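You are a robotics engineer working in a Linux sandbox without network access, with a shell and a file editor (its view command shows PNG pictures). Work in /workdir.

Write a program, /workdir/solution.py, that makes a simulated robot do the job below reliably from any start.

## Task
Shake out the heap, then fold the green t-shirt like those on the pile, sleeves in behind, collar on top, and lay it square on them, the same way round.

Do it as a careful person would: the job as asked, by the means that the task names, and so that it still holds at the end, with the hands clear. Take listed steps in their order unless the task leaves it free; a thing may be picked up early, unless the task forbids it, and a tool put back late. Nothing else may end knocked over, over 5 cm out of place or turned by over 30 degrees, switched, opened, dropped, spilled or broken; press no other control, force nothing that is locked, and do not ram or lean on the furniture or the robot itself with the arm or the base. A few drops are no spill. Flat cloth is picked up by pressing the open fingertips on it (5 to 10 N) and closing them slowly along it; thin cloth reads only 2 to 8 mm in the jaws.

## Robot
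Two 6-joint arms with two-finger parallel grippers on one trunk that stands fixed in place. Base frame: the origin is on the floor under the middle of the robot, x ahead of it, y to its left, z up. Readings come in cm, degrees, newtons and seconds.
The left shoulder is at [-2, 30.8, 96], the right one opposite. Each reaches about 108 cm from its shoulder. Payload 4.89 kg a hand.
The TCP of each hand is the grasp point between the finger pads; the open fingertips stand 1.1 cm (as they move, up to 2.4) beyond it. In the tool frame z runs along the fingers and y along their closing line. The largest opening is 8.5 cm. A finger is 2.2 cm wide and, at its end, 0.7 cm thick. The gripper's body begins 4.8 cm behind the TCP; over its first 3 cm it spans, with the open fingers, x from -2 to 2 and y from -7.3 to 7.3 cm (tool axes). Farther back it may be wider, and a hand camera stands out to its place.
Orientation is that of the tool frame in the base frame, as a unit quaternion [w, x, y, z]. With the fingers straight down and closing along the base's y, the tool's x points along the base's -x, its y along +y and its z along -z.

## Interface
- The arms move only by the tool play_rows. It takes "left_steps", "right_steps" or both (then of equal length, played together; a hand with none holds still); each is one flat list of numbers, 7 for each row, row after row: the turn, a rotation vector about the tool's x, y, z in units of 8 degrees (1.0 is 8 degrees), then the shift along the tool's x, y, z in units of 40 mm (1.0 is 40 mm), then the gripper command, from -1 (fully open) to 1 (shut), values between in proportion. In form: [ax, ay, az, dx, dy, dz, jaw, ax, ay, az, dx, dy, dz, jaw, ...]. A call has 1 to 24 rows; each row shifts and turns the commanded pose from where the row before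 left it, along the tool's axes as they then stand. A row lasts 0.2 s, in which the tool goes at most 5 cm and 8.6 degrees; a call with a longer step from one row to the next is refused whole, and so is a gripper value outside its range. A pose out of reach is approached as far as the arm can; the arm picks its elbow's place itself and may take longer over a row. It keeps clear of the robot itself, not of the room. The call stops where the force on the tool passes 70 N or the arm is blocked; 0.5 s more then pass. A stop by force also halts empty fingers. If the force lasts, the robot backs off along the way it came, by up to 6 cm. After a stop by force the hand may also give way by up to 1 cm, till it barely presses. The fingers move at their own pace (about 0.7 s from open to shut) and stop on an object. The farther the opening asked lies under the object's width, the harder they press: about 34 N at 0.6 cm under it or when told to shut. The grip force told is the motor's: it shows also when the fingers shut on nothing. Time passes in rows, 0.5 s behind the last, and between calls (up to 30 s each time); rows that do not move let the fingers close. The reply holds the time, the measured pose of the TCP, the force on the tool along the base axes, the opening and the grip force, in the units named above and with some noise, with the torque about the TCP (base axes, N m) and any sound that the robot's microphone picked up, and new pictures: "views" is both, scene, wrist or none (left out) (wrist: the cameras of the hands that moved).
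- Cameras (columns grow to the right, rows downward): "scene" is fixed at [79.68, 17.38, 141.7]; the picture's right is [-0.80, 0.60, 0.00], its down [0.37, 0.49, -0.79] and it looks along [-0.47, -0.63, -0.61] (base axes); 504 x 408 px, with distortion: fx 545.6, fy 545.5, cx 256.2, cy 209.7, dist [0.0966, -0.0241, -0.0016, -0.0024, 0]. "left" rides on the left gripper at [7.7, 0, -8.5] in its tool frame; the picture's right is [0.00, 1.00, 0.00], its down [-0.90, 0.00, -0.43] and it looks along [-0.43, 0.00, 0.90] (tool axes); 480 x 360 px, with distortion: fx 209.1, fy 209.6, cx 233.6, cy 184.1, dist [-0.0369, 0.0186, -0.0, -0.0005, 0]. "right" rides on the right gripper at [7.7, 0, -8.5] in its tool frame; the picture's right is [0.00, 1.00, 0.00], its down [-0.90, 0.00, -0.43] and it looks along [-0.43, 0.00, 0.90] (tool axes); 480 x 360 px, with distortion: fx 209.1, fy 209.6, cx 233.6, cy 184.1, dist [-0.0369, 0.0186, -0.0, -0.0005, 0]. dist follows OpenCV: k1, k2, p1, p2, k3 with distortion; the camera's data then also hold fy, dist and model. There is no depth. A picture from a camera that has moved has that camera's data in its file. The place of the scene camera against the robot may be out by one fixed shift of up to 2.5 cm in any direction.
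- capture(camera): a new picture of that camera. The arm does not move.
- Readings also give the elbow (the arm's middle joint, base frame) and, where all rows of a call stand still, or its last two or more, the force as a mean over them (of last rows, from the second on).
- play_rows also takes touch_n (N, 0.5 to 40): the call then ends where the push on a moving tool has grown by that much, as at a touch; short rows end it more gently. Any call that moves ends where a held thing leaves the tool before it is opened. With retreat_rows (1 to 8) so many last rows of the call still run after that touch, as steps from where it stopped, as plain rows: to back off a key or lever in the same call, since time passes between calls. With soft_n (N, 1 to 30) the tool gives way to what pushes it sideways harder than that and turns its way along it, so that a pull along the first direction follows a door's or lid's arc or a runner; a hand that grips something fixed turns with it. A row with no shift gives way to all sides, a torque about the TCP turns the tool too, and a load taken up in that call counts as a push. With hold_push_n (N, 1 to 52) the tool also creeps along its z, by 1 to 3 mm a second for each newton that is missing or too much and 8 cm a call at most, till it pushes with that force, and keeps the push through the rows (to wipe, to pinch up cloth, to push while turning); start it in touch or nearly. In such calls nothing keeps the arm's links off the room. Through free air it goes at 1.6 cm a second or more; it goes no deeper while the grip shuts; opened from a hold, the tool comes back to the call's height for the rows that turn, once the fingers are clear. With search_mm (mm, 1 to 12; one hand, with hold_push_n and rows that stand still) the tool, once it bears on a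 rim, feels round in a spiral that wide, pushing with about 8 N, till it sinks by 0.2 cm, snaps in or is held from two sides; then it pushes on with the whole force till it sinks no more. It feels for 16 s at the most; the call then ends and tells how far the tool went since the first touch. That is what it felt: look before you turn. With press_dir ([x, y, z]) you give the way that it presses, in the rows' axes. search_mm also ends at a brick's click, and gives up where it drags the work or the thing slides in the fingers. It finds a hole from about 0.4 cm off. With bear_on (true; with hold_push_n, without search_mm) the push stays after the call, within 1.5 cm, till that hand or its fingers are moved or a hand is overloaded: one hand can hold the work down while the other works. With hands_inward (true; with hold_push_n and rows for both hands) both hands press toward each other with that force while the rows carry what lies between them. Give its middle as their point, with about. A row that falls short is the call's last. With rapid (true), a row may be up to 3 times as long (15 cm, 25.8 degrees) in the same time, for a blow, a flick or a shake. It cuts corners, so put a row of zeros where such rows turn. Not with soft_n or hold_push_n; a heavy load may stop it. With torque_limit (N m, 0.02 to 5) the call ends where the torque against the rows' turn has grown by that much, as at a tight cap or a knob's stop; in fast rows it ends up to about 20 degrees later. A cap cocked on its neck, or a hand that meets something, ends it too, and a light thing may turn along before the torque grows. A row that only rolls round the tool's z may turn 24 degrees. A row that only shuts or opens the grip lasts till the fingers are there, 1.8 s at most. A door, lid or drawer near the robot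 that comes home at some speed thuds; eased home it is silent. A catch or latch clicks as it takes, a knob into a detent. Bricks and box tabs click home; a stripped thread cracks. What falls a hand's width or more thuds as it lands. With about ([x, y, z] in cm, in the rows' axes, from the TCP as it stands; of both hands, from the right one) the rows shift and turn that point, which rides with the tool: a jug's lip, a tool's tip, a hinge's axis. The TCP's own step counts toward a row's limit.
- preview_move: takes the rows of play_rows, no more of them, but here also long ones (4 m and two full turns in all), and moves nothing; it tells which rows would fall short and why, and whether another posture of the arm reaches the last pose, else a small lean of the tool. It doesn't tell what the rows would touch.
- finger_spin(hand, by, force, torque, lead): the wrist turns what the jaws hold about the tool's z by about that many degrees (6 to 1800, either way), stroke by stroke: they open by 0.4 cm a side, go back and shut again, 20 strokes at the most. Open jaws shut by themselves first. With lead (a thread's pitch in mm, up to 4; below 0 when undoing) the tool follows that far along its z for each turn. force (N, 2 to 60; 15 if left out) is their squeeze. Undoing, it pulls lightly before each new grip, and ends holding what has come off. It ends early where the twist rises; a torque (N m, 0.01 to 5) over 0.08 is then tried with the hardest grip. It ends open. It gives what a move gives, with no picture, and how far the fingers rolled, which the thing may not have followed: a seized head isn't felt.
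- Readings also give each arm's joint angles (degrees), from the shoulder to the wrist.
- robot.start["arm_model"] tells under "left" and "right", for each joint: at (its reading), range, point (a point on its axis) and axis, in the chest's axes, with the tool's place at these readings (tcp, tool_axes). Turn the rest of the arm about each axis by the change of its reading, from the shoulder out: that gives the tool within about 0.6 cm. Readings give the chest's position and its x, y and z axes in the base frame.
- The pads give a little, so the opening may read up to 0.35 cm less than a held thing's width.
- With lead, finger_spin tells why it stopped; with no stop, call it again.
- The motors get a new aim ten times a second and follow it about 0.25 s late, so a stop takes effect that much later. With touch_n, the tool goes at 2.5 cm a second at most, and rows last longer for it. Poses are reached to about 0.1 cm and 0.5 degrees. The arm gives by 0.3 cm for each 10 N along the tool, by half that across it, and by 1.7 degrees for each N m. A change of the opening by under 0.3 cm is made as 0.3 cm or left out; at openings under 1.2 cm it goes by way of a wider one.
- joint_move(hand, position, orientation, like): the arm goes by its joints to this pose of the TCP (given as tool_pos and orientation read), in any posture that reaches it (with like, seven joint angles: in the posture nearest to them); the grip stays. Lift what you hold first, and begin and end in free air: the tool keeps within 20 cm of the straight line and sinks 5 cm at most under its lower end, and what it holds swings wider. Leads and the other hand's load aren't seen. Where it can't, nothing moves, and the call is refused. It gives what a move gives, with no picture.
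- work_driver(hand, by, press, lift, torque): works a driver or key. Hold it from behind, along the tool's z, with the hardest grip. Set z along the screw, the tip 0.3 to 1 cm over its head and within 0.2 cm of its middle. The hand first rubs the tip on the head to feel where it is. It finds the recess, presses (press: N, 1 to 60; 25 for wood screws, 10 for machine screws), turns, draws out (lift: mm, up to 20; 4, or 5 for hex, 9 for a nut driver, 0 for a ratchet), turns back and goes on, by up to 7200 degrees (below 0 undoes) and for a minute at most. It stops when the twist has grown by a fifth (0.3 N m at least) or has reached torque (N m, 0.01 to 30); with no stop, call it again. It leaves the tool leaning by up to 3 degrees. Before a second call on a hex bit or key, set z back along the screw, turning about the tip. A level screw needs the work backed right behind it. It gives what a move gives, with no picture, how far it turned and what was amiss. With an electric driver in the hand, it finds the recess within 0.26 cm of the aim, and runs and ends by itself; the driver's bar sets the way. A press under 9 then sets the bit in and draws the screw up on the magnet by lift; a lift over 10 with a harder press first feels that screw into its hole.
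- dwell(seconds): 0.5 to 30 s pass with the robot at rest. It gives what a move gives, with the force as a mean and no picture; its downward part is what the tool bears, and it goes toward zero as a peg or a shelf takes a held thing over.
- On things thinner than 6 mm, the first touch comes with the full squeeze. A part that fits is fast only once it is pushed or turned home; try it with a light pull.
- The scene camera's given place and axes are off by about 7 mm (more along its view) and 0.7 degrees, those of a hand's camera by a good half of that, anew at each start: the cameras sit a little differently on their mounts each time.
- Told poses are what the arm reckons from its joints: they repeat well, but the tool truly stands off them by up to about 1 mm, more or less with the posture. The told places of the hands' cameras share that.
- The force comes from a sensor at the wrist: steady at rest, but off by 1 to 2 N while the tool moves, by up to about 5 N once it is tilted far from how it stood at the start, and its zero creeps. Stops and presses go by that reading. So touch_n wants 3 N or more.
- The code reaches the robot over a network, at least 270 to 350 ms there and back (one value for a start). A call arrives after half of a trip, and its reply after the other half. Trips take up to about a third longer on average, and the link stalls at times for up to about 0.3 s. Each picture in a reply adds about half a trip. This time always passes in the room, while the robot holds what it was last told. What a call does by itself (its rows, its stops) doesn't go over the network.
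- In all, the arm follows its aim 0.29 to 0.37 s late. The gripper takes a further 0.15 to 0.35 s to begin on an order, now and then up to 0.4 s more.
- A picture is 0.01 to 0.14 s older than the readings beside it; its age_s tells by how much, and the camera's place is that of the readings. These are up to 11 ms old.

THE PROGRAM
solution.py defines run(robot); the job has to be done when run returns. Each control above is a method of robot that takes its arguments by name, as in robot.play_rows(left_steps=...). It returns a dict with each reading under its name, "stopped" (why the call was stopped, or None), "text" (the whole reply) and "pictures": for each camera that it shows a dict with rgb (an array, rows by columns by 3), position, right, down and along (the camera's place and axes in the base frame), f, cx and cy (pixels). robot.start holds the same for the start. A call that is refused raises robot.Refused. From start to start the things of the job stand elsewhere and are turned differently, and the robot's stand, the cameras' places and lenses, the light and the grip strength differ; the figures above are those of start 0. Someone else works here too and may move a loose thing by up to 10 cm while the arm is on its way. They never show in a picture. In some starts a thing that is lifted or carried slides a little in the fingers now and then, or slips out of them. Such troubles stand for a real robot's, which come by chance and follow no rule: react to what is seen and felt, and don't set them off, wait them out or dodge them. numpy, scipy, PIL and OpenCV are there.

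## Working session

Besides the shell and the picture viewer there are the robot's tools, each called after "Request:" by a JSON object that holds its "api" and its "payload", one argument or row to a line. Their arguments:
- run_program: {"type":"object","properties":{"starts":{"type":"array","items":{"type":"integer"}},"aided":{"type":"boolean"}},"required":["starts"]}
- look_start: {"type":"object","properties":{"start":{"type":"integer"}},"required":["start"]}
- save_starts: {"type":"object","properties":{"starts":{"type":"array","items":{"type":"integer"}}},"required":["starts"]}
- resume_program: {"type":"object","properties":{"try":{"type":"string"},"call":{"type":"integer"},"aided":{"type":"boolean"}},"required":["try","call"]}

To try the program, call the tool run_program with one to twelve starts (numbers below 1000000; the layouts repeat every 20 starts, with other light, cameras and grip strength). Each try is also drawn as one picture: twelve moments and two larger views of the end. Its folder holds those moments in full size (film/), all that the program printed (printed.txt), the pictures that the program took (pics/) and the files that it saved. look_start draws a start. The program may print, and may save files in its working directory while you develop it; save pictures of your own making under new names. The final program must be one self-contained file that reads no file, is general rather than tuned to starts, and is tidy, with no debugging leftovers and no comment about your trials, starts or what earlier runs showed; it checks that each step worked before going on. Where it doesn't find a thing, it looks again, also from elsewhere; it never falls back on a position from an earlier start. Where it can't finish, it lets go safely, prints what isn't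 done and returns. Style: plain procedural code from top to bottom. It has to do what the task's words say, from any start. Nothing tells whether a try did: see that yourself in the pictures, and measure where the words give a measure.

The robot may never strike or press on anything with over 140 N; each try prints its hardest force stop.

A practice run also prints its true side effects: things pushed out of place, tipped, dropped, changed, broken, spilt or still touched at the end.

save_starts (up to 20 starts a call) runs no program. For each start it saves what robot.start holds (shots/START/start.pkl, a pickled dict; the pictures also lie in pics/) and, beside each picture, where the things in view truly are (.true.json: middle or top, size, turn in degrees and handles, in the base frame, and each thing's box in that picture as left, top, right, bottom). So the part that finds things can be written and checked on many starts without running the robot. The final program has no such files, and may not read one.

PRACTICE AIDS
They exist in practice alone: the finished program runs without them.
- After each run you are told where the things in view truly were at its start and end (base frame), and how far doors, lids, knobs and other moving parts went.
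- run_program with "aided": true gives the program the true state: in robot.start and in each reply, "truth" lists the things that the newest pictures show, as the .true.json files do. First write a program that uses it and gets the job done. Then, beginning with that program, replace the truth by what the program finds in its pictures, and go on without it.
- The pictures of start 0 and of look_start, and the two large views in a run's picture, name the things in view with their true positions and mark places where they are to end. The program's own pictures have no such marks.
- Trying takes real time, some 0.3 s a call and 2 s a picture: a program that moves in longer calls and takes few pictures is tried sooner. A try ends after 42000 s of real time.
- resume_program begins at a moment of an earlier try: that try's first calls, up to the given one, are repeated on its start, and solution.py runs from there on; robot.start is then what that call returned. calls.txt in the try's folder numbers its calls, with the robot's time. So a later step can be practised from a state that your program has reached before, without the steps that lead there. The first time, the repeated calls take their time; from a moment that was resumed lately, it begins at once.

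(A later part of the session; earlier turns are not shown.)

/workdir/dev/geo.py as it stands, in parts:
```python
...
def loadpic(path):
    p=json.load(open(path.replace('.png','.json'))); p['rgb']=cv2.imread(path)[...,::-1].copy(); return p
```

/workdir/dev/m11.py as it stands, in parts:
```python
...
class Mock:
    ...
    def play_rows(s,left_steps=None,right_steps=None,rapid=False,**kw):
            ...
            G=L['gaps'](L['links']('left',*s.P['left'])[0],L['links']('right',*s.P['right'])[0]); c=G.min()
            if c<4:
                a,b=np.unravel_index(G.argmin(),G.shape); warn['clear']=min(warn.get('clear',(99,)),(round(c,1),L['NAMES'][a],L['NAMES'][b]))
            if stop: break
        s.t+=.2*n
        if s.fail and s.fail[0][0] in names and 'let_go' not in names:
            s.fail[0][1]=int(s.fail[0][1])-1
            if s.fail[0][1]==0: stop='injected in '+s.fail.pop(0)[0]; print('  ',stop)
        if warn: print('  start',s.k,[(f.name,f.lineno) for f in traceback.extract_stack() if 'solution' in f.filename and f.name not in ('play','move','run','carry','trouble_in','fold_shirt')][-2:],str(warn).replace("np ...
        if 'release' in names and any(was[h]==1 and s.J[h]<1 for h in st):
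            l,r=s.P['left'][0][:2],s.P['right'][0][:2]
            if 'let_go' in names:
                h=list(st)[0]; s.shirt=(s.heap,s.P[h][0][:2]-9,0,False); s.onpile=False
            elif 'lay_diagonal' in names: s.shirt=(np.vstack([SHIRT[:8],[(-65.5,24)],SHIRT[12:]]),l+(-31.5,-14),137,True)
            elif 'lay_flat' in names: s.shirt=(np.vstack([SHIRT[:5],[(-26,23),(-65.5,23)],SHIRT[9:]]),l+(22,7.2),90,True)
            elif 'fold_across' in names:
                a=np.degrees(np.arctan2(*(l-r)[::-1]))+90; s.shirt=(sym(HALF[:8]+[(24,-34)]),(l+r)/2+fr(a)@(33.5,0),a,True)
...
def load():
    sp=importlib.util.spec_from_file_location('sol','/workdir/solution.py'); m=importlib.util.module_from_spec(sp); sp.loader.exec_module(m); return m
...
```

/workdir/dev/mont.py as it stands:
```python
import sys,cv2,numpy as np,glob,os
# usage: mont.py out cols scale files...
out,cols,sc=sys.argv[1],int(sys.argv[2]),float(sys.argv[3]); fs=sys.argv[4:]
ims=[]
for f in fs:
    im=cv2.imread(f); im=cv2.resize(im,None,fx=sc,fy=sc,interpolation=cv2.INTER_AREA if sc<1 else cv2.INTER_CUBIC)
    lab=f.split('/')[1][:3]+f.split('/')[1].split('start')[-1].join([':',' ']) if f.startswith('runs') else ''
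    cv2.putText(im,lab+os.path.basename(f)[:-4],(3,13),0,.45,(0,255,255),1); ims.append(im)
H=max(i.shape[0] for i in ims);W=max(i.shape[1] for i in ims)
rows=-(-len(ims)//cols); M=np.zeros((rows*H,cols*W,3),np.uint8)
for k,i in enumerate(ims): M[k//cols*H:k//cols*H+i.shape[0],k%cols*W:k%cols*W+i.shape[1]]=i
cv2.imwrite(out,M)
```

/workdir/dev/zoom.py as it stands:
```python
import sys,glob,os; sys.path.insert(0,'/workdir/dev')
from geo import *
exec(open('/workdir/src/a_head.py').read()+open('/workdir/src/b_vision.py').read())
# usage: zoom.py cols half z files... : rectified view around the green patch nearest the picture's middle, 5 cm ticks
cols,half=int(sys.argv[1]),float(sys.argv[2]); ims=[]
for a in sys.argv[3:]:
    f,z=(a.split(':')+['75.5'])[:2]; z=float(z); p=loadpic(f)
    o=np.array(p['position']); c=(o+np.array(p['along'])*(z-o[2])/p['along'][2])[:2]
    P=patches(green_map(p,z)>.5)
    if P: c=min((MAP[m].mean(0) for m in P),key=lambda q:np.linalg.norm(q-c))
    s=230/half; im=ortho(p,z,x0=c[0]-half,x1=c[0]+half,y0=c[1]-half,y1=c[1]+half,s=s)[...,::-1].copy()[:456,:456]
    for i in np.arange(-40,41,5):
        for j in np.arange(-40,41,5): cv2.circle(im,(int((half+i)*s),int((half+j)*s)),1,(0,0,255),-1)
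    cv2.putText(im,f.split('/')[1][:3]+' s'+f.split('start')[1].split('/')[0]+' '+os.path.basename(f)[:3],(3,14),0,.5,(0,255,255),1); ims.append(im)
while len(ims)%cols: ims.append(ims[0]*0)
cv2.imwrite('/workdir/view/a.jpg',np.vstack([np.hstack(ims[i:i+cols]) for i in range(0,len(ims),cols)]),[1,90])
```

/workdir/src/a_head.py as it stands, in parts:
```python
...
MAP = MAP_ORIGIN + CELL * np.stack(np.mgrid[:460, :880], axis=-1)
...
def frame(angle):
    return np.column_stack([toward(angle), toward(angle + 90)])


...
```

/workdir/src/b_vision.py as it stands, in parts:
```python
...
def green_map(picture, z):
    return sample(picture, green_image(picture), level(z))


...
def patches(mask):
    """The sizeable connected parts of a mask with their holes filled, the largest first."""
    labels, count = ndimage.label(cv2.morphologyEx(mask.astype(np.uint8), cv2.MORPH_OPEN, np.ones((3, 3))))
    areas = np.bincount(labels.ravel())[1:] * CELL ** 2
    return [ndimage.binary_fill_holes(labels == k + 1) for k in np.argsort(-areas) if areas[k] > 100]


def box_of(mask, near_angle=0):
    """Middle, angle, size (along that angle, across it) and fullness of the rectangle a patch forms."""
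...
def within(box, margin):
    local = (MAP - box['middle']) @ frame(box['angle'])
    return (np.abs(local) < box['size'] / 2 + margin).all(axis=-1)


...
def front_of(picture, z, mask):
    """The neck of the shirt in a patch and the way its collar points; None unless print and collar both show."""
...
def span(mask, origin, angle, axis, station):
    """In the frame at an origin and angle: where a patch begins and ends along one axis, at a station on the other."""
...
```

View /workdir/view/a.jpg

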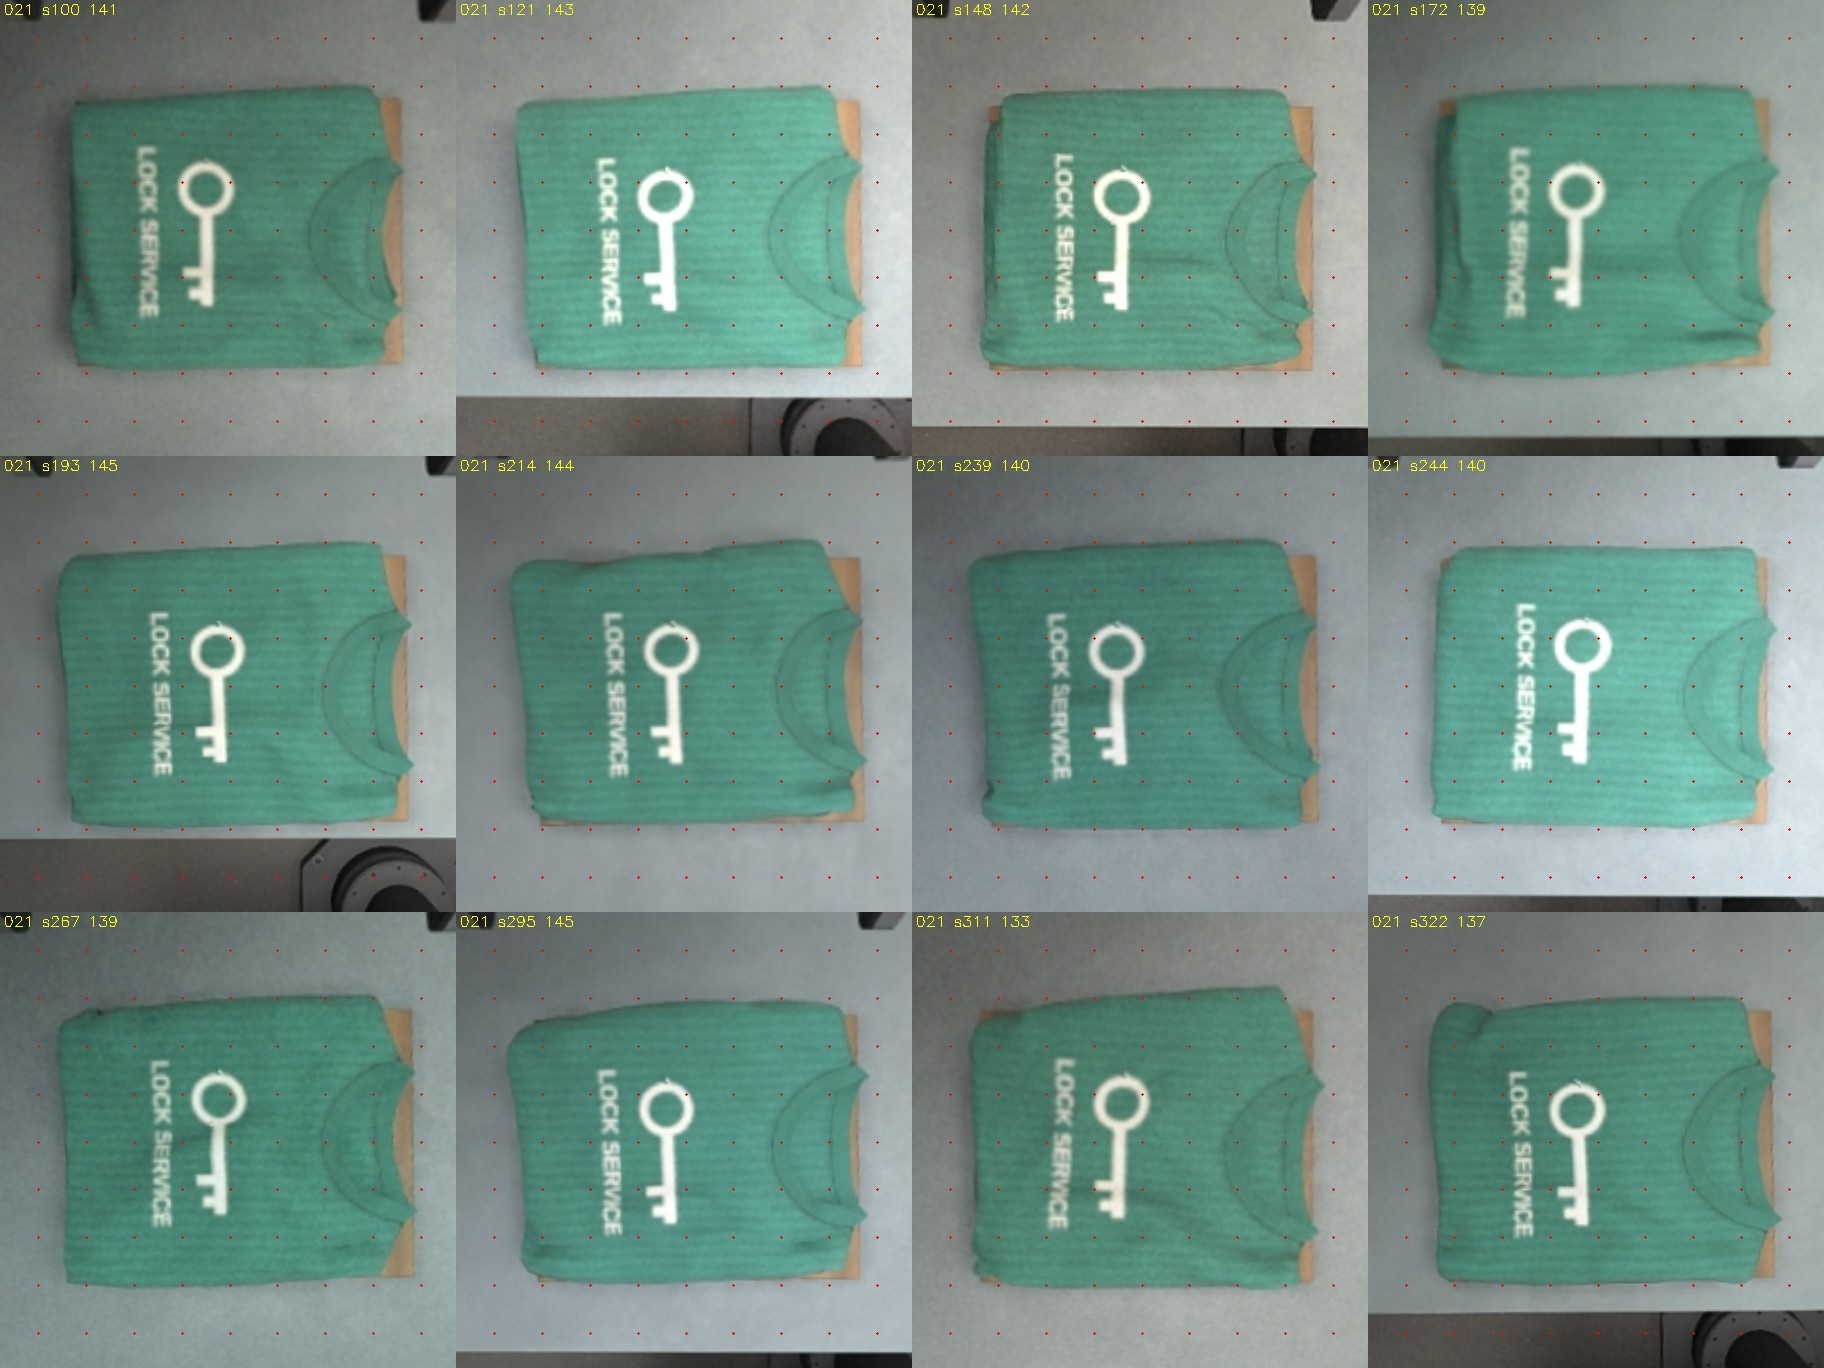

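```bash
cd /workdir; ls -ld --time-style=full-iso solution.py runs/021*/film.png; ls -l --time-style=full-iso runs/021_start100 | head; ls -l --time-style=full-iso runs/021_start100/pics | sed -n '2,4p;$p'; cat dev/v9.py
```

```text
-rw-r--r-- 1 agent agent 1119866 1970-01-01 00:00:00.000000000 +0000 runs/021_start100/film.png
-rw-r--r-- 1 agent agent 1093010 1970-01-01 00:00:00.000000000 +0000 runs/021_start121/film.png
-rw-r--r-- 1 agent agent  936249 1970-01-01 00:00:00.000000000 +0000 runs/021_start148/film.png
-rw-r--r-- 1 agent agent 1081710 1970-01-01 00:00:00.000000000 +0000 runs/021_start172/film.png
-rw-r--r-- 1 agent agent 1049171 1970-01-01 00:00:00.000000000 +0000 runs/021_start193/film.png
-rw-r--r-- 1 agent agent 1027436 1970-01-01 00:00:00.000000000 +0000 runs/021_start214/film.png
-rw-r--r-- 1 agent agent 1086689 1970-01-01 00:00:00.000000000 +0000 runs/021_start239/film.png
-rw-r--r-- 1 agent agent 1079332 1970-01-01 00:00:00.000000000 +0000 runs/021_start244/film.png
-rw-r--r-- 1 agent agent  933303 1970-01-01 00:00:00.000000000 +0000 runs/021_start267/film.png
-rw-r--r-- 1 agent agent 1044221 1970-01-01 00:00:00.000000000 +0000 runs/021_start295/film.png
-rw-r--r-- 1 agent agent 1108612 1970-01-01 00:00:00.000000000 +0000 runs/021_start311/film.png
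-rw-r--r-- 1 agent agent 1180798 1970-01-01 00:00:00.000000000 +0000 runs/021_start322/film.png
-rw-r--r-- 1 agent agent   51793 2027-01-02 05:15:50.575670902 +0000 solution.py
total 1168
-rw-r--r-- 1 agent agent    2586 1970-01-01 00:00:00.000000000 +0000 calls.txt
drwxr-xr-x 2 agent agent    4096 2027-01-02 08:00:02.809813512 +0000 film
-rw-r--r-- 1 agent agent 1119866 1970-01-01 00:00:00.000000000 +0000 film.png
-rw-r--r-- 1 agent agent    7916 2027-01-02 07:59:23.956487748 +0000 log.txt
drwxr-xr-x 2 agent agent    4096 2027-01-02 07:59:20.844933794 +0000 pics
-rw-r--r-- 1 agent agent       0 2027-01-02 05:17:23.095430677 +0000 printed.txt
-rw-r--r-- 1 agent agent   51793 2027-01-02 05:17:22.696369821 +0000 solution.py
-rw-r--r-- 1 agent agent    270 1970-01-01 00:00:00.000000000 +0000 000_left.json
-rw-r--r-- 1 agent agent 247244 1970-01-01 00:00:00.000000000 +0000 000_left.png
-rw-r--r-- 1 agent agent    268 1970-01-01 00:00:00.000000000 +0000 000_right.json
-rw-r--r-- 1 agent agent 243671 1970-01-01 00:00:00.000000000 +0000 160_left.png
import sys,glob,os,re,json,ast; sys.path.insert(0,'/workdir/dev')
from geo import *
exec(open('/workdir/src/a_head.py').read()+open('/workdir/src/b_vision.py').read())
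np.set_printoptions(precision=1,suppress=True,linewidth=200)
for d in sys.argv[1:]:
    fs=[f for f in sorted(glob.glob(d+'/pics/*_left.json')) if 'true' not in f]; H=[json.load(open(f))['position'][2]-74 for f in fs]
    ks=[k for k in range(len(fs)-1) if abs(H[k]-56)<.6 and abs(H[k+1]-28)<.6]
    if not ks: continue
    k=ks[0]; L=open(d+'/log.txt').read(); top=float(re.search(r"'pile_top': ([\d.]+)",L).group(1))
    p=loadpic(fs[k-1][:-4]+'png'); o=np.array(p['position'][:2])
    m=min(patches(green_map(p,top-1)>.5),key=lambda m:np.linalg.norm(MAP[m].mean(0)-o)); b=box_of(m,-90); loc=(MAP[m]-b['middle'])@frame(b['angle']); f=front_of(p,top,m)
    e=np.array([loc.min(0),loc.max(0)]); n0=f and (f[0]-b['middle'])@frame(b['angle'])
    q=loadpic(fs[k][:-4]+'png'); z=top+2; s=patches((green_map(q,z-1)>.5)&within(b,15))[0]; loc=(MAP[s]-b['middle'])@frame(b['angle']); g=front_of(q,z,s); bs=box_of(s,-90)
    t=re.search(r'T stacked.*neck (\[.*?\]).*top ([\d.]+) corners (.*)\nSTACK.*\((\[.*?\]), (.*?)\)',L); c=np.array(ast.literal_eval(t.group(4))[:2]); F=frame(float(t.group(5))); C=(np.array(ast.literal_eval(t.group(3)))[:,:2]-c)@F
    print(d[5:],'pile',e.ravel(),'neck',n0,'| shirt-pile',(np.array([loc.min(0),loc.max(0)])-e).ravel(),'neck',g and (g[0]-b['middle'])@frame(b['angle']),'full %.2f'%bs['fullness'],'| true neck',(np.array(ast.literal_eval(t.group(1)))[:2]-c)@F,'C',C.ravel(),'top',t.group(2))
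```

View /workdir/view/b.jpg

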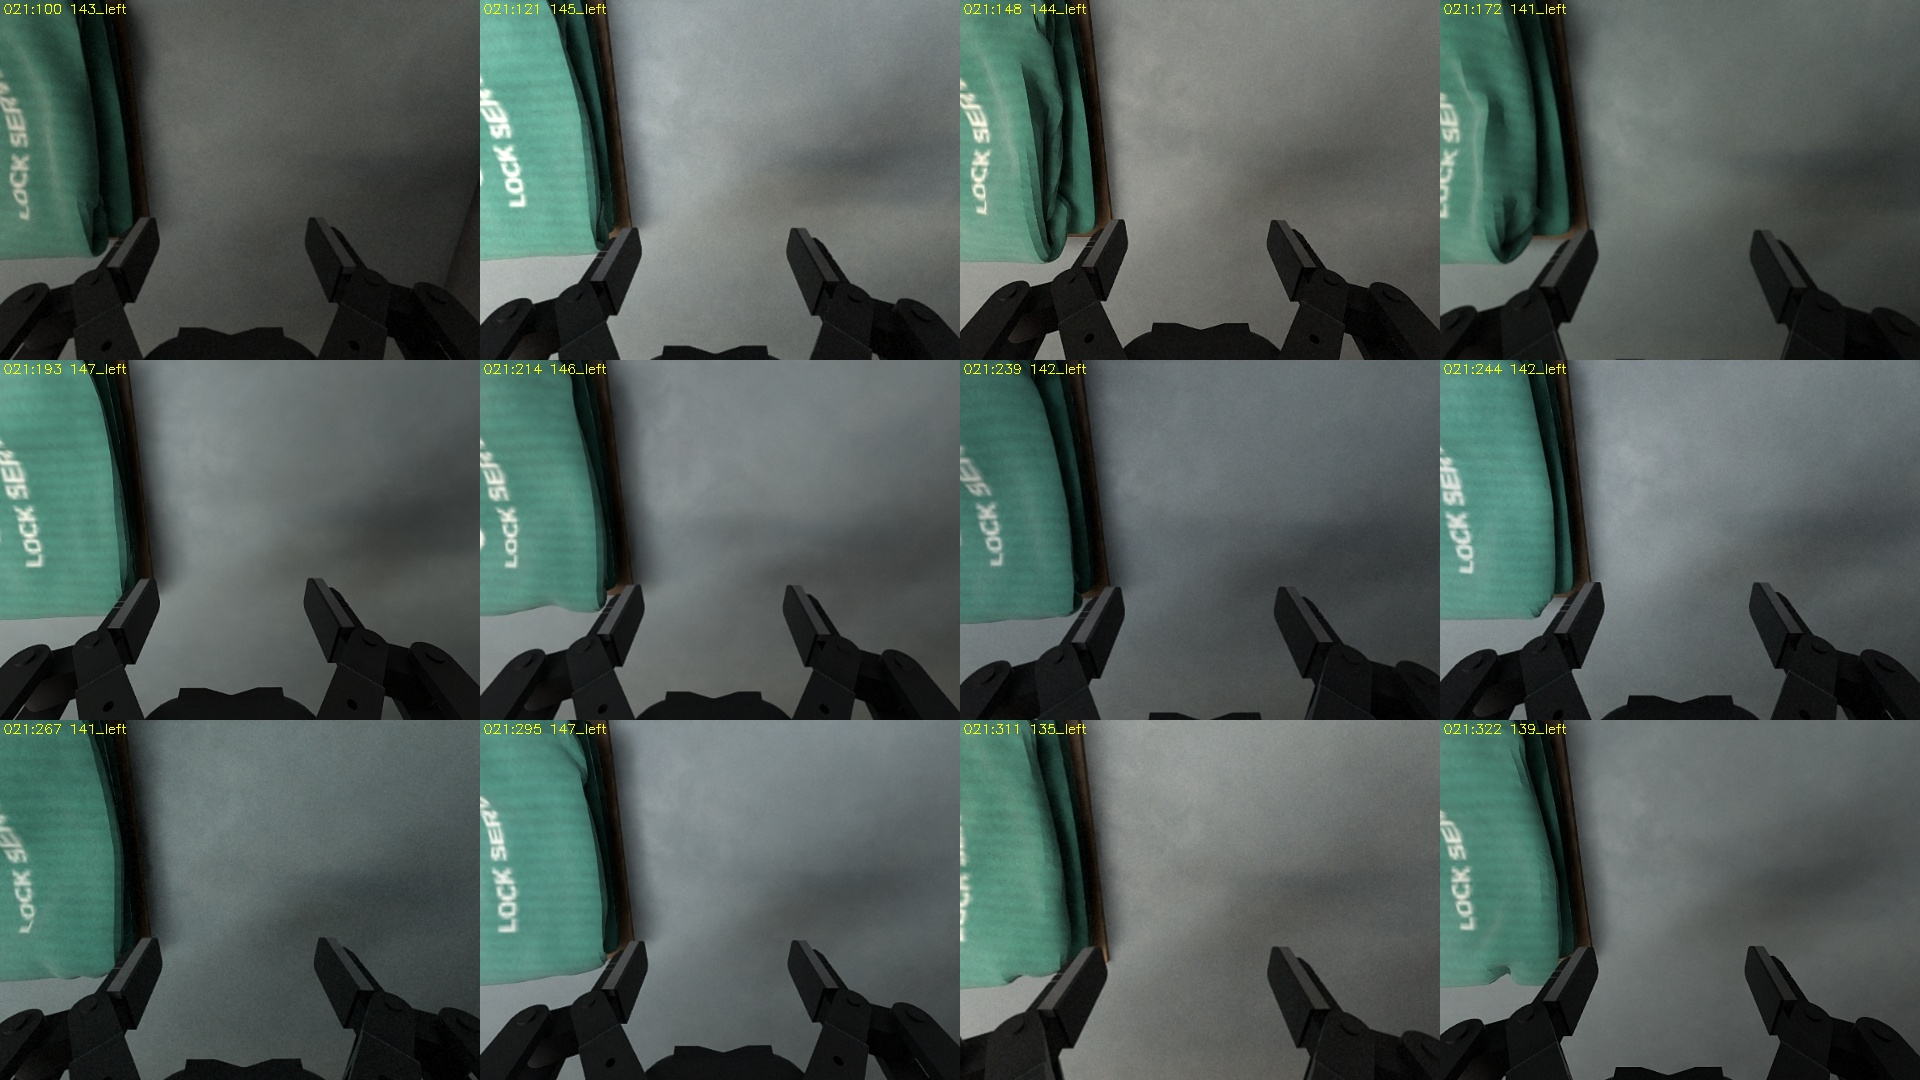

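```bash
cd /workdir; cat > dev/v10.py <<'E'
import sys,glob,os,re,json,ast; sys.path.insert(0,'/workdir/dev')
from geo import *
exec(open('/workdir/src/a_head.py').read()+open('/workdir/src/b_vision.py').read())
np.set_printoptions(precision=1,suppress=True,linewidth=200,sign=' ')
R=[]
for d in sys.argv[1:]:
    fs=[f for f in sorted(glob.glob(d+'/pics/*_left.json')) if 'true' not in f]; H=[json.load(open(f))['position'][2]-74 for f in fs]
    ks=[k for k in range(len(fs)) if abs(H[k]-56)<.6]
    k=ks[-1]; top=78.8
    p=loadpic(fs[k-1][:-4]+'png'); o=np.array(p['position'][:2])
    m=min(patches(green_map(p,top-1)>.5),key=lambda m:np.linalg.norm(MAP[m].mean(0)-o)); b=box_of(m,-90); f=front_of(p,top,m)
    q=loadpic(fs[k][:-4]+'png'); z=top+2; s=patches((green_map(q,z-1)>.5)&within(b,15))[0]; g=front_of(q,z,s)
    def ed(m):
        lat=np.array([span(m,b['middle'],b['angle'],1,u) for u in (-13,-6,0,6,12)]); al=np.array([span(m,b['middle'],b['angle'],0,v) for v in (-11,0,11)])
        return np.concatenate([-lat[:,0],lat[:,1],-al[:,0],al[:,1]])
    e0,e1=ed(m),ed(s); n=(g[0]-f[0])@frame(b['angle']); r=np.concatenate([e1-e0,n]); R.append(r)
    print('%-14s'%d[5:],'near',r[:5],'far',r[5:10],'fold',r[10:13],'top',r[13:16],'neck',n,'pile w %.1f'%(e0[2]+e0[7]))
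for nm,r in (('mean',np.mean(R,0)),('sd',np.std(R,0)),('max',np.max(R,0))): print('%-14s'%nm,'near',r[:5],'far',r[5:10],'fold',r[10:13],'top',r[13:16],'neck',r[16:])
print('pile',e0)
E
python3 dev/v10.py runs/021*; for d in runs/021*; do grep HALF $d/log.txt | sed 's/np.float64//g' | python3 -c "
import sys,re
print([round(float(x),1) for x in re.findall(r'-?\d+\.\d+',sys.stdin.read())])"; done
```

```text
021_start100   near [ 0.2  0.5  0.2  0.2  0.2] far [ 0.7  1.2  1.3  1.3  1.5] fold [-0.5 -0.7 -0.5] top [ 0.  -0.5  0.7] neck [-0.3 -1.1] pile w 27.3
021_start121   near [-0.2  0.5  0.  -0.   0. ] far [ 1.   1.7  1.7  1.3  1.5] fold [-0.3 -0.2  1. ] top [ 0.3 -0.3  0.3] neck [-0.6 -0.5] pile w 27.3
021_start148   near [-0.5 -0.2  0.  -0.2 -0.7] far [ 1.7  2.7  2.3  2.   1.7] fold [-0.  -0.7 -0.8] top [ 0.5 -0.2  0.7] neck [-0.1 -0.6] pile w 26.8
021_start172   near [ 0.5  1.   1.   0.3 -0.5] far [ 1.2  2.   1.8  1.7  1.5] fold [ 0.5 -0.8 -0.7] top [ 0.7  0.2  1.5] neck [ 0.  -0.9] pile w 27.5
021_start193   near [ 0.   0.7  0.5  0.2 -0. ] far [ 1.2  2.   1.7  1.5  1.5] fold [ 0.3  0.3  1.5] top [ 0.7  0.   0.7] neck [ 0.3 -0.8] pile w 27.0
021_start214   near [-0.5  0.2  0.  -0.3 -0.7] far [ 0.7  1.5  1.2  1.7  2. ] fold [-0.   0.5  1.7] top [ 0.7 -0.2  0.2] neck [-0.  -0.1] pile w 26.8
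021_start239   near [ 0.   0.5  0.7  0.3  0.5] far [ 1.2  2.2  1.8  1.7  1.7] fold [-0.2 -0.7  1. ] top [ 0.  -0.5  0.2] neck [-0.7 -0.5] pile w 27.3
021_start244   near [-0.5  0.   0.2  0.5 -0. ] far [ 1.7  2.   1.7  1.2  1. ] fold [-0.2 -0.5 -0.7] top [ 0.7  0.5  1.5] neck [ 0.6 -1. ] pile w 27.0
021_start267   near [ 0.7  1.   0.7  0.2 -0.1] far [ 1.2  2.   2.   1.5  1.5] fold [ 1.5  0.7  1.5] top [-0.2 -0.5  0.5] neck [-0.3 -0.1] pile w 27.6
021_start295   near [ 0.   0.2  0.2 -0.  -0.5] far [ 0.7  2.   2.   1.7  1.7] fold [ 0.5  0.2  1.7] top [ 0.7  0.5  1.7] neck [ 0.2 -0.2] pile w 27.0
021_start311   near [ 0.3  0.7  0.7  0.5  0.7] far [ 0.2  2.   2.2  2.2  2.2] fold [-0.  -0.8  0. ] top [ 1.   0.5  1.3] neck [ 0.4 -1.2] pile w 27.8
021_start322   near [ 0.   0.7  0.5  0.5  0.5] far [ 2.   1.8  1.8  1.8  1.5] fold [ 0.2 -0.   0.5] top [ 0.5 -0.   0.5] neck [-0.1 -0.6] pile w 27.3
mean           near [ 0.   0.5  0.4  0.2 -0. ] far [ 1.2  1.9  1.8  1.6  1.6] fold [ 0.1 -0.2  0.5] top [ 0.5 -0.   0.8] neck [-0.  -0.6]
sd             near [ 0.4  0.4  0.3  0.3  0.5] far [ 0.5  0.4  0.3  0.3  0.3] fold [ 0.5  0.5  1. ] top [ 0.4  0.4  0.5] neck [ 0.4  0.4]
max            near [ 0.7  1.   1.   0.5  0.7] far [ 2.   2.7  2.3  2.2  2.2] fold [ 1.5  0.7  1.7] top [ 1.   0.5  1.7] neck [ 0.6 -0.1]
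pile [ 13.6  13.3  13.5  13.7  13.9  13.7  13.5  13.7  13.8  13.9  17.1  17.3  16.9  16.4  16.8  16.1]
[-32.8, -1.4, -32.6, -0.5, -32.4, -0.5, -33.0, -0.9, -32.8, -1.4, -23.9, 24.6, 17.5]
[-33.7, -3.2, -33.8, -0.5, -33.9, -0.3, -33.5, -0.7, -33.1, -2.0, -23.8, 24.5, 18.0]
[-33.5, -3.2, -33.5, -0.7, -33.3, -0.2, -32.6, -0.6, -32.4, -2.4, -23.7, 23.5, 29.0]
[-33.9, -1.8, -34.0, -0.2, -33.9, -0.2, -33.7, -0.6, -33.8, -2.7, -24.5, 24.8, 18.5]
[-34.9, -3.1, -35.0, -0.5, -34.7, -0.6, -34.4, -1.0, -34.2, -3.0, -21.0, 24.8, 18.2]
[-34.2, -3.4, -34.7, -0.9, -34.9, -0.5, -34.8, -1.0, -34.4, -3.1, -23.9, 22.9, 18.5]
[-33.2, -2.5, -33.2, -0.1, -33.4, 0.0, -33.1, -0.4, -32.9, -0.8, -24.8, 24.6, 24.5]
[-34.9, -3.1, -35.0, -0.7, -34.5, -0.4, -33.4, -1.2, -32.8, -2.8, -24.1, 24.4, 18.2]
[-35.9, -3.4, -36.0, -0.5, -35.5, -0.2, -35.0, -0.4, -34.4, -3.3, -23.1, 25.4, 23.2]
[-34.7, -3.2, -34.8, -0.5, -34.9, 0.2, -34.7, -0.6, -34.2, -3.1, -23.3, 23.9, 22.8]
[-34.4, -2.9, -34.5, -0.2, -34.9, 0.0, -34.8, -0.4, -34.6, -2.5, -24.4, 24.2, 32.8]
[-34.6, -3.1, -34.8, -0.2, -35.1, 0.0, -35.2, -0.6, -35.0, -3.2, -23.9, 23.7, 17.5]
```

```bash
cd /workdir; cp solution.py old/solution_021.py; printf 'def run(robot):\n    return\n' > solution.py; head -5 runs/021_start100/calls.txt
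```

```text
1 3.8 s play_rows
2 4.1 s capture
3 4.6 s capture
4 6.6 s play_rows
5 7.0 s capture
```

Request:
{"api": "resume_program", "payload": {
  "try": "021_start100",
  "call": 1
}}

```text
start 100: the program ran to its end; ended at 4 s after 0 calls; force stops 0; side effects: none; picture: runs/022_start100/film.png
truly, at the start (base frame, cm): green t-shirt middle [56.3, -37.7, 78.1], its own corners (two of the hem, then the upper outer ends) [[69.4, -39.4, 74.3], [54.5, -39.9, 74.2], [67.2, -28.4, 74.2], [64.0, -45.4, 74.1]], the middle of its top edge [43.7, -33.6, 74.7], 13% lying open; folded green t-shirt middle [50.5, 28.8, 77.8], turned -78.0 degrees; folded green t-shirt middle [50.8, 29.2, 75.9], turned -79.0 degrees; shirt board middle [51.0, 29.1, 74.4], turned -79.0 degrees
truly, at the end (base frame, cm): green t-shirt middle [56.3, -37.7, 78.1], its own corners (two of the hem, then the upper outer ends) [[69.4, -39.4, 74.3], [54.5, -39.9, 74.2], [67.2, -28.4, 74.2], [64.0, -45.4, 74.1]], the middle of its top edge [43.7, -33.6, 74.7], 13% lying open
```

```bash
cd /workdir; cp old/solution_021.py solution.py
```

```text
(no output)
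```

```bash
cd /workdir; cat dev/stage.py; python3 dev/stage.py runs/021_start148 runs/021_start172 runs/021_start121; ls runs/021_start148/pics | grep scene.png; ls runs/021_start172/pics | grep scene.png; ls runs/021_start121/pics | grep scene.png; cat dev/e11.py | head -40; grep -E "pinched|over|laid" runs/021_start{148,172,121,100}/log.txt | cut -c1-250 | grep -E "t (2[6-9]|3)"
```

```text
import sys,glob,os,json,numpy as np
# prints the left-camera downward looks of a run with their positions
for d in sys.argv[1:]:
    out=[]
    for f in sorted(glob.glob(d+'/pics/*.json')):
        if 'true' in f: continue
        p=json.load(open(f)); b=os.path.basename(f)[:-5]
        out.append(b[:5] if 'scene' in b or 'right' in b else f"{b[:3]}({p['position'][0]:.0f},{p['position'][1]:.0f},{p['position'][2]-74:.0f})")
    print(d,' '.join(out[7:]))
runs/021_start148 019(55,65,54) 031(69,57,54) 043(51,82,54) 046(59,16,64) 048(76,20,40) 062_r 064_r 067_r 078(54,26,58) 093(57,30,66) 106_s 115(53,8,56) 117(50,85,54) 125(51,49,54) 133_s 142(51,50,56) 144(51,80,28) 152(57,20,54) 161(55,66,54)
runs/021_start172 017(59,38,54) 030(60,20,54) 039(66,41,54) 048(52,59,54) 050(47,-2,64) 053(65,-4,40) 064_r 066_r 068_r 080(54,3,58) 094(53,11,66) 103_s 112(52,-2,56) 114(52,61,54) 122(52,39,54) 130_s 139(52,41,56) 141(53,71,28) 150(54,68,54) 157(59,39,54)
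runs/021_start121 019(64,57,54) 031(66,41,54) 039(70,50,54) 048(52,72,54) 051(56,7,64) 053(74,8,40) 064_r 066_r 068_r 080(55,16,58) 097(56,21,66) 107_s 116(53,-3,56) 118(52,74,54) 126(52,39,54) 134_s 143(53,40,56) 145(53,69,28) 153(60,14,54) 161(64,58,54)
000_scene.png
106_scene.png
133_scene.png
000_scene.png
103_scene.png
130_scene.png
000_scene.png
107_scene.png
134_scene.png
VAR={}
LAST_START=300
def choose():
    key={3:(49.7,80),1:(63.9,58.4),0:(50.5,28.8),6:(58.7,66.9),9:(47.1,56),12:(59.1,38.8),11:(45.7,70.2),14:(46.9,49.2),13:(67.8,44.6),8:(55.5,65.9),19:(44.2,64.1),16:(65.3,61.5)}
    i=int(np.argmin([np.linalg.norm(room['home'][:2]-v) for v in key.values()]))
    VAR.update(leans=((0,0),(15,33))[i%2],opening=(5.5,7)[i//2%2],once=True)
    log('VAR',list(key)[i],VAR)
runs/021_start148/log.txt:pinched t 302.7 | l [43.17, 26.13, 76.96] F[0.2, -0.5, 6.3] gap 0.65 g 28.3 j -89.6 | r [41.49, -1.66, 76.77] F[-0.4, 1.4, 6.5] gap 0.59 g 13.5 j -52.3
runs/021_start148/log.txt:over t 313.2 | l [40.62, 58.78, 136.29] F[0.6, -1.0, 0.6] gap 0.59 g 28.1 j -136.4 | r [44.07, 30.41, 133.34] F[0.0, 1.6, -1.0] gap 0.49 g 39.8 j -45.4
runs/021_start148/log.txt:laid t 324.1 | l [40.19, 64.77, 82.88] F[1.8, -0.6, 2.4] gap 0.59 g 27.3 j -147.9 | r [40.51, 36.24, 83.16] F[0.0, 1.6, 0.2] gap 0.49 g 40.5 j -35.0
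runs/021_start172/log.txt:pinched t 288.4 | l [42.98, 15.29, 76.83] F[-0.4, -1.7, 7.2] gap 0.51 g 17.5 j -75.5 | r [41.45, -11.9, 76.81] F[0.6, 0.5, 8.2] gap 0.72 g 17.1 j -62.2
runs/021_start172/log.txt:over t 298.8 | l [43.04, 49.32, 136.02] F[0.6, -0.1, -1.3] gap 0.48 g 16.5 j -123.7 | r [46.7, 21.82, 133.01] F[-0.6, 0.4, 0.1] gap 0.67 g 16.5 j -52.6
runs/021_start172/log.txt:laid t 309.6 | l [41.01, 55.33, 82.92] F[1.1, -0.1, -0.2] gap 0.48 g 16.4 j -138.3 | r [41.6, 27.42, 82.98] F[0.1, 0.2, 1.0] gap 0.67 g 16.8 j -40.2
runs/021_start121/log.txt:pinched t 295.7 | l [43.9, 15.16, 76.86] F[0.4, -1.3, 7.2] gap 0.78 g 15.4 j -75.3 | r [41.86, -12.47, 76.8] F[0.3, 1.3, 7.5] gap 0.78 g 15.4 j -63.1
runs/021_start121/log.txt:over t 305.8 | l [42.64, 48.13, 136.12] F[0.0, -0.5, -0.9] gap 0.7 g 14.8 j -122.6 | r [46.28, 19.97, 133.36] F[0.8, 1.6, 0.0] gap 0.7 g 14.9 j -53.6
runs/021_start121/log.txt:laid t 316.1 | l [41.45, 54.13, 83.09] F[1.4, -0.4, 0.8] gap 0.7 g 14.8 j -136.8 | r [42.31, 25.55, 82.9] F[1.0, 1.2, 0.8] gap 0.7 g 14.7 j -41.8
runs/021_start100/log.txt:pinched t 290.0 | l [42.16, 13.96, 76.97] F[-0.2, -1.9, 6.6] gap 0.76 g 25.4 j -73.2 | r [40.78, -13.18, 76.84] F[0.1, 0.7, 7.3] gap 0.6 g 26.6 j -63.7
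runs/021_start100/log.txt:over t 300.4 | l [42.32, 46.67, 136.18] F[-0.8, -0.1, -1.4] gap 0.76 g 24.2 j -121.1 | r [45.9, 18.98, 133.4] F[-0.5, 0.4, -0.9] gap 0.6 g 26.8 j -54.8
runs/021_start100/log.txt:laid t 311.0 | l [41.35, 52.68, 83.04] F[0.1, 0.3, 1.5] gap 0.76 g 24.6 j -135.2 | r [42.1, 24.56, 83.17] F[-0.8, 0.4, 0.4] gap 0.6 g 26.3 j -42.6
```

```bash
cd /workdir; R=runs/021_start; python3 dev/zoom.py 4 42 ${R}148/pics/093_left.png ${R}172/pics/094_left.png ${R}121/pics/097_left.png ${R}148/pics/142_left.png:80.5 ${R}148/pics/115_left.png ${R}172/pics/112_left.png ${R}121/pics/116_left.png ${R}172/pics/139_left.png:80.5; python3 dev/mont.py view/b.jpg 3 1.3 ${R}148/pics/133_scene.png ${R}172/pics/130_scene.png ${R}121/pics/134_scene.png
```

```text
(no output)
```

View /workdir/view/a.jpg

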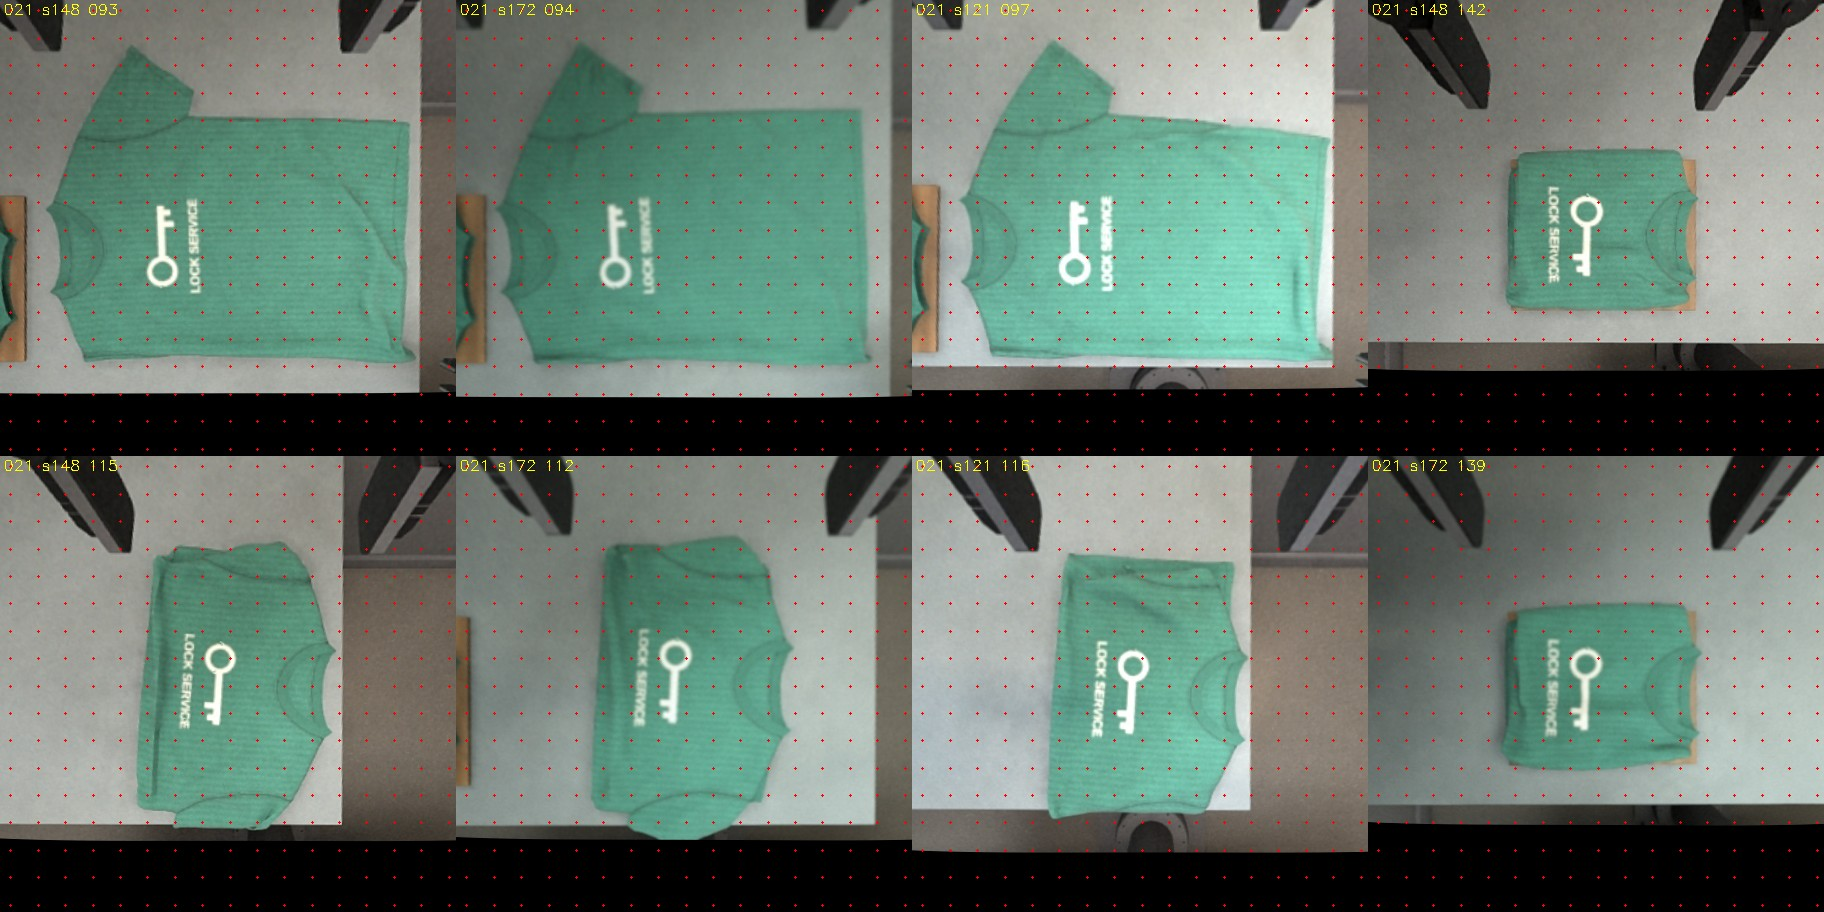

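View /workdir/view/b.jpg

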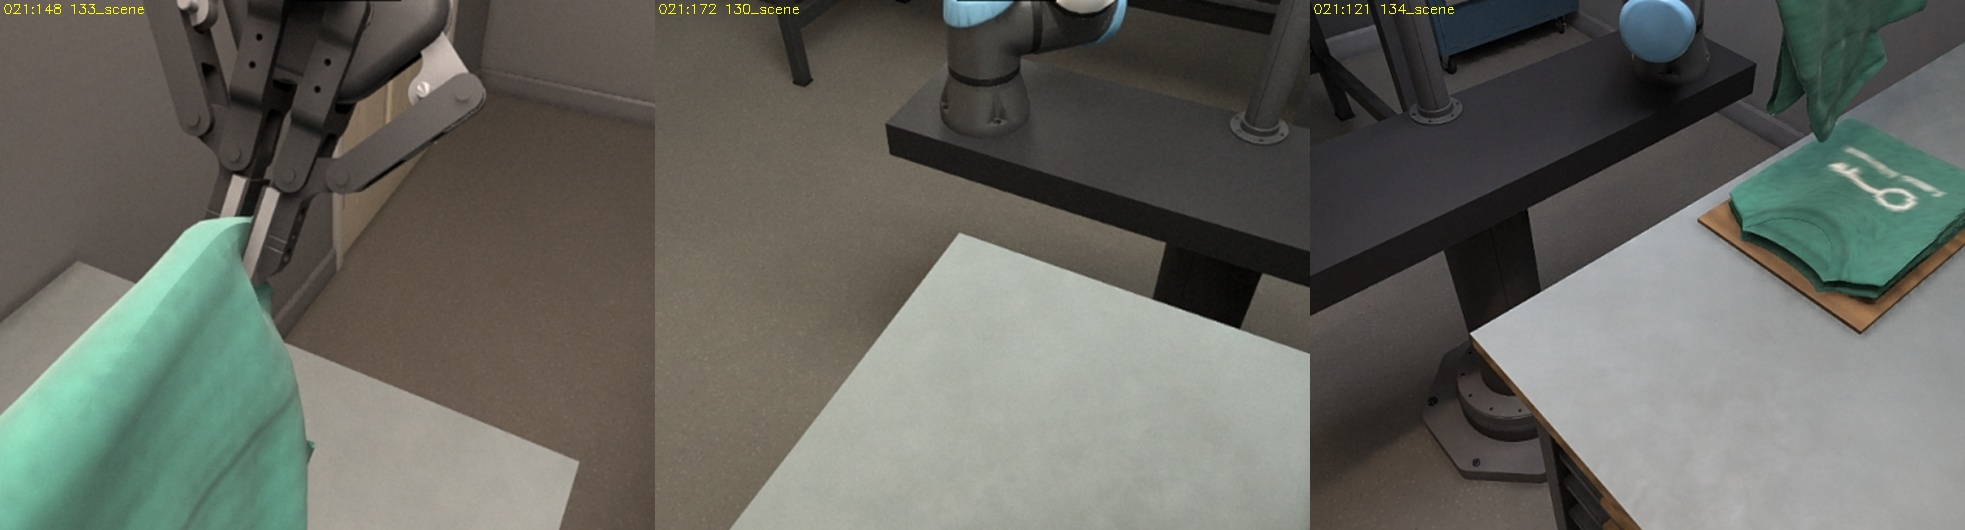

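```bash
cd /workdir; cat > dev/half.py <<'E'
import sys,glob,os,json
top=[]
for d in sys.argv[1:]:
    fs=[f for f in sorted(glob.glob(d+'/pics/*_left.json')) if 'true' not in f]; H=[json.load(open(f))['position'][2]-74 for f in fs]
    k=[k for k in range(1,len(fs)) if abs(H[k]-56)<.6 and abs(H[k-1]-66)<.6]
    top+=[fs[j][:-4]+'png' for j in k]
os.system('python3 dev/zoom.py 4 30 '+' '.join(top))
E
python3 dev/half.py runs/021*; cp view/a.jpg view/c.jpg; python3 dev/half.py runs/020*; cat dev/zoom.py
```

```text
import sys,glob,os; sys.path.insert(0,'/workdir/dev')
from geo import *
exec(open('/workdir/src/a_head.py').read()+open('/workdir/src/b_vision.py').read())
# usage: zoom.py cols half z files... : rectified view around the green patch nearest the picture's middle, 5 cm ticks
cols,half=int(sys.argv[1]),float(sys.argv[2]); ims=[]
for a in sys.argv[3:]:
    f,z=(a.split(':')+['75.5'])[:2]; z=float(z); p=loadpic(f)
    o=np.array(p['position']); c=(o+np.array(p['along'])*(z-o[2])/p['along'][2])[:2]
    P=patches(green_map(p,z)>.5)
    if P: c=min((MAP[m].mean(0) for m in P),key=lambda q:np.linalg.norm(q-c))
    s=230/half; im=ortho(p,z,x0=c[0]-half,x1=c[0]+half,y0=c[1]-half,y1=c[1]+half,s=s)[...,::-1].copy()[:456,:456]
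    for i in np.arange(-40,41,5):
        for j in np.arange(-40,41,5): cv2.circle(im,(int((half+i)*s),int((half+j)*s)),1,(0,0,255),-1)
    cv2.putText(im,f.split('/')[1][:3]+' s'+f.split('start')[1].split('/')[0]+' '+os.path.basename(f)[:3],(3,14),0,.5,(0,255,255),1); ims.append(im)
while len(ims)%cols: ims.append(ims[0]*0)
cv2.imwrite('/workdir/view/a.jpg',np.vstack([np.hstack(ims[i:i+cols]) for i in range(0,len(ims),cols)]),[1,90])
```

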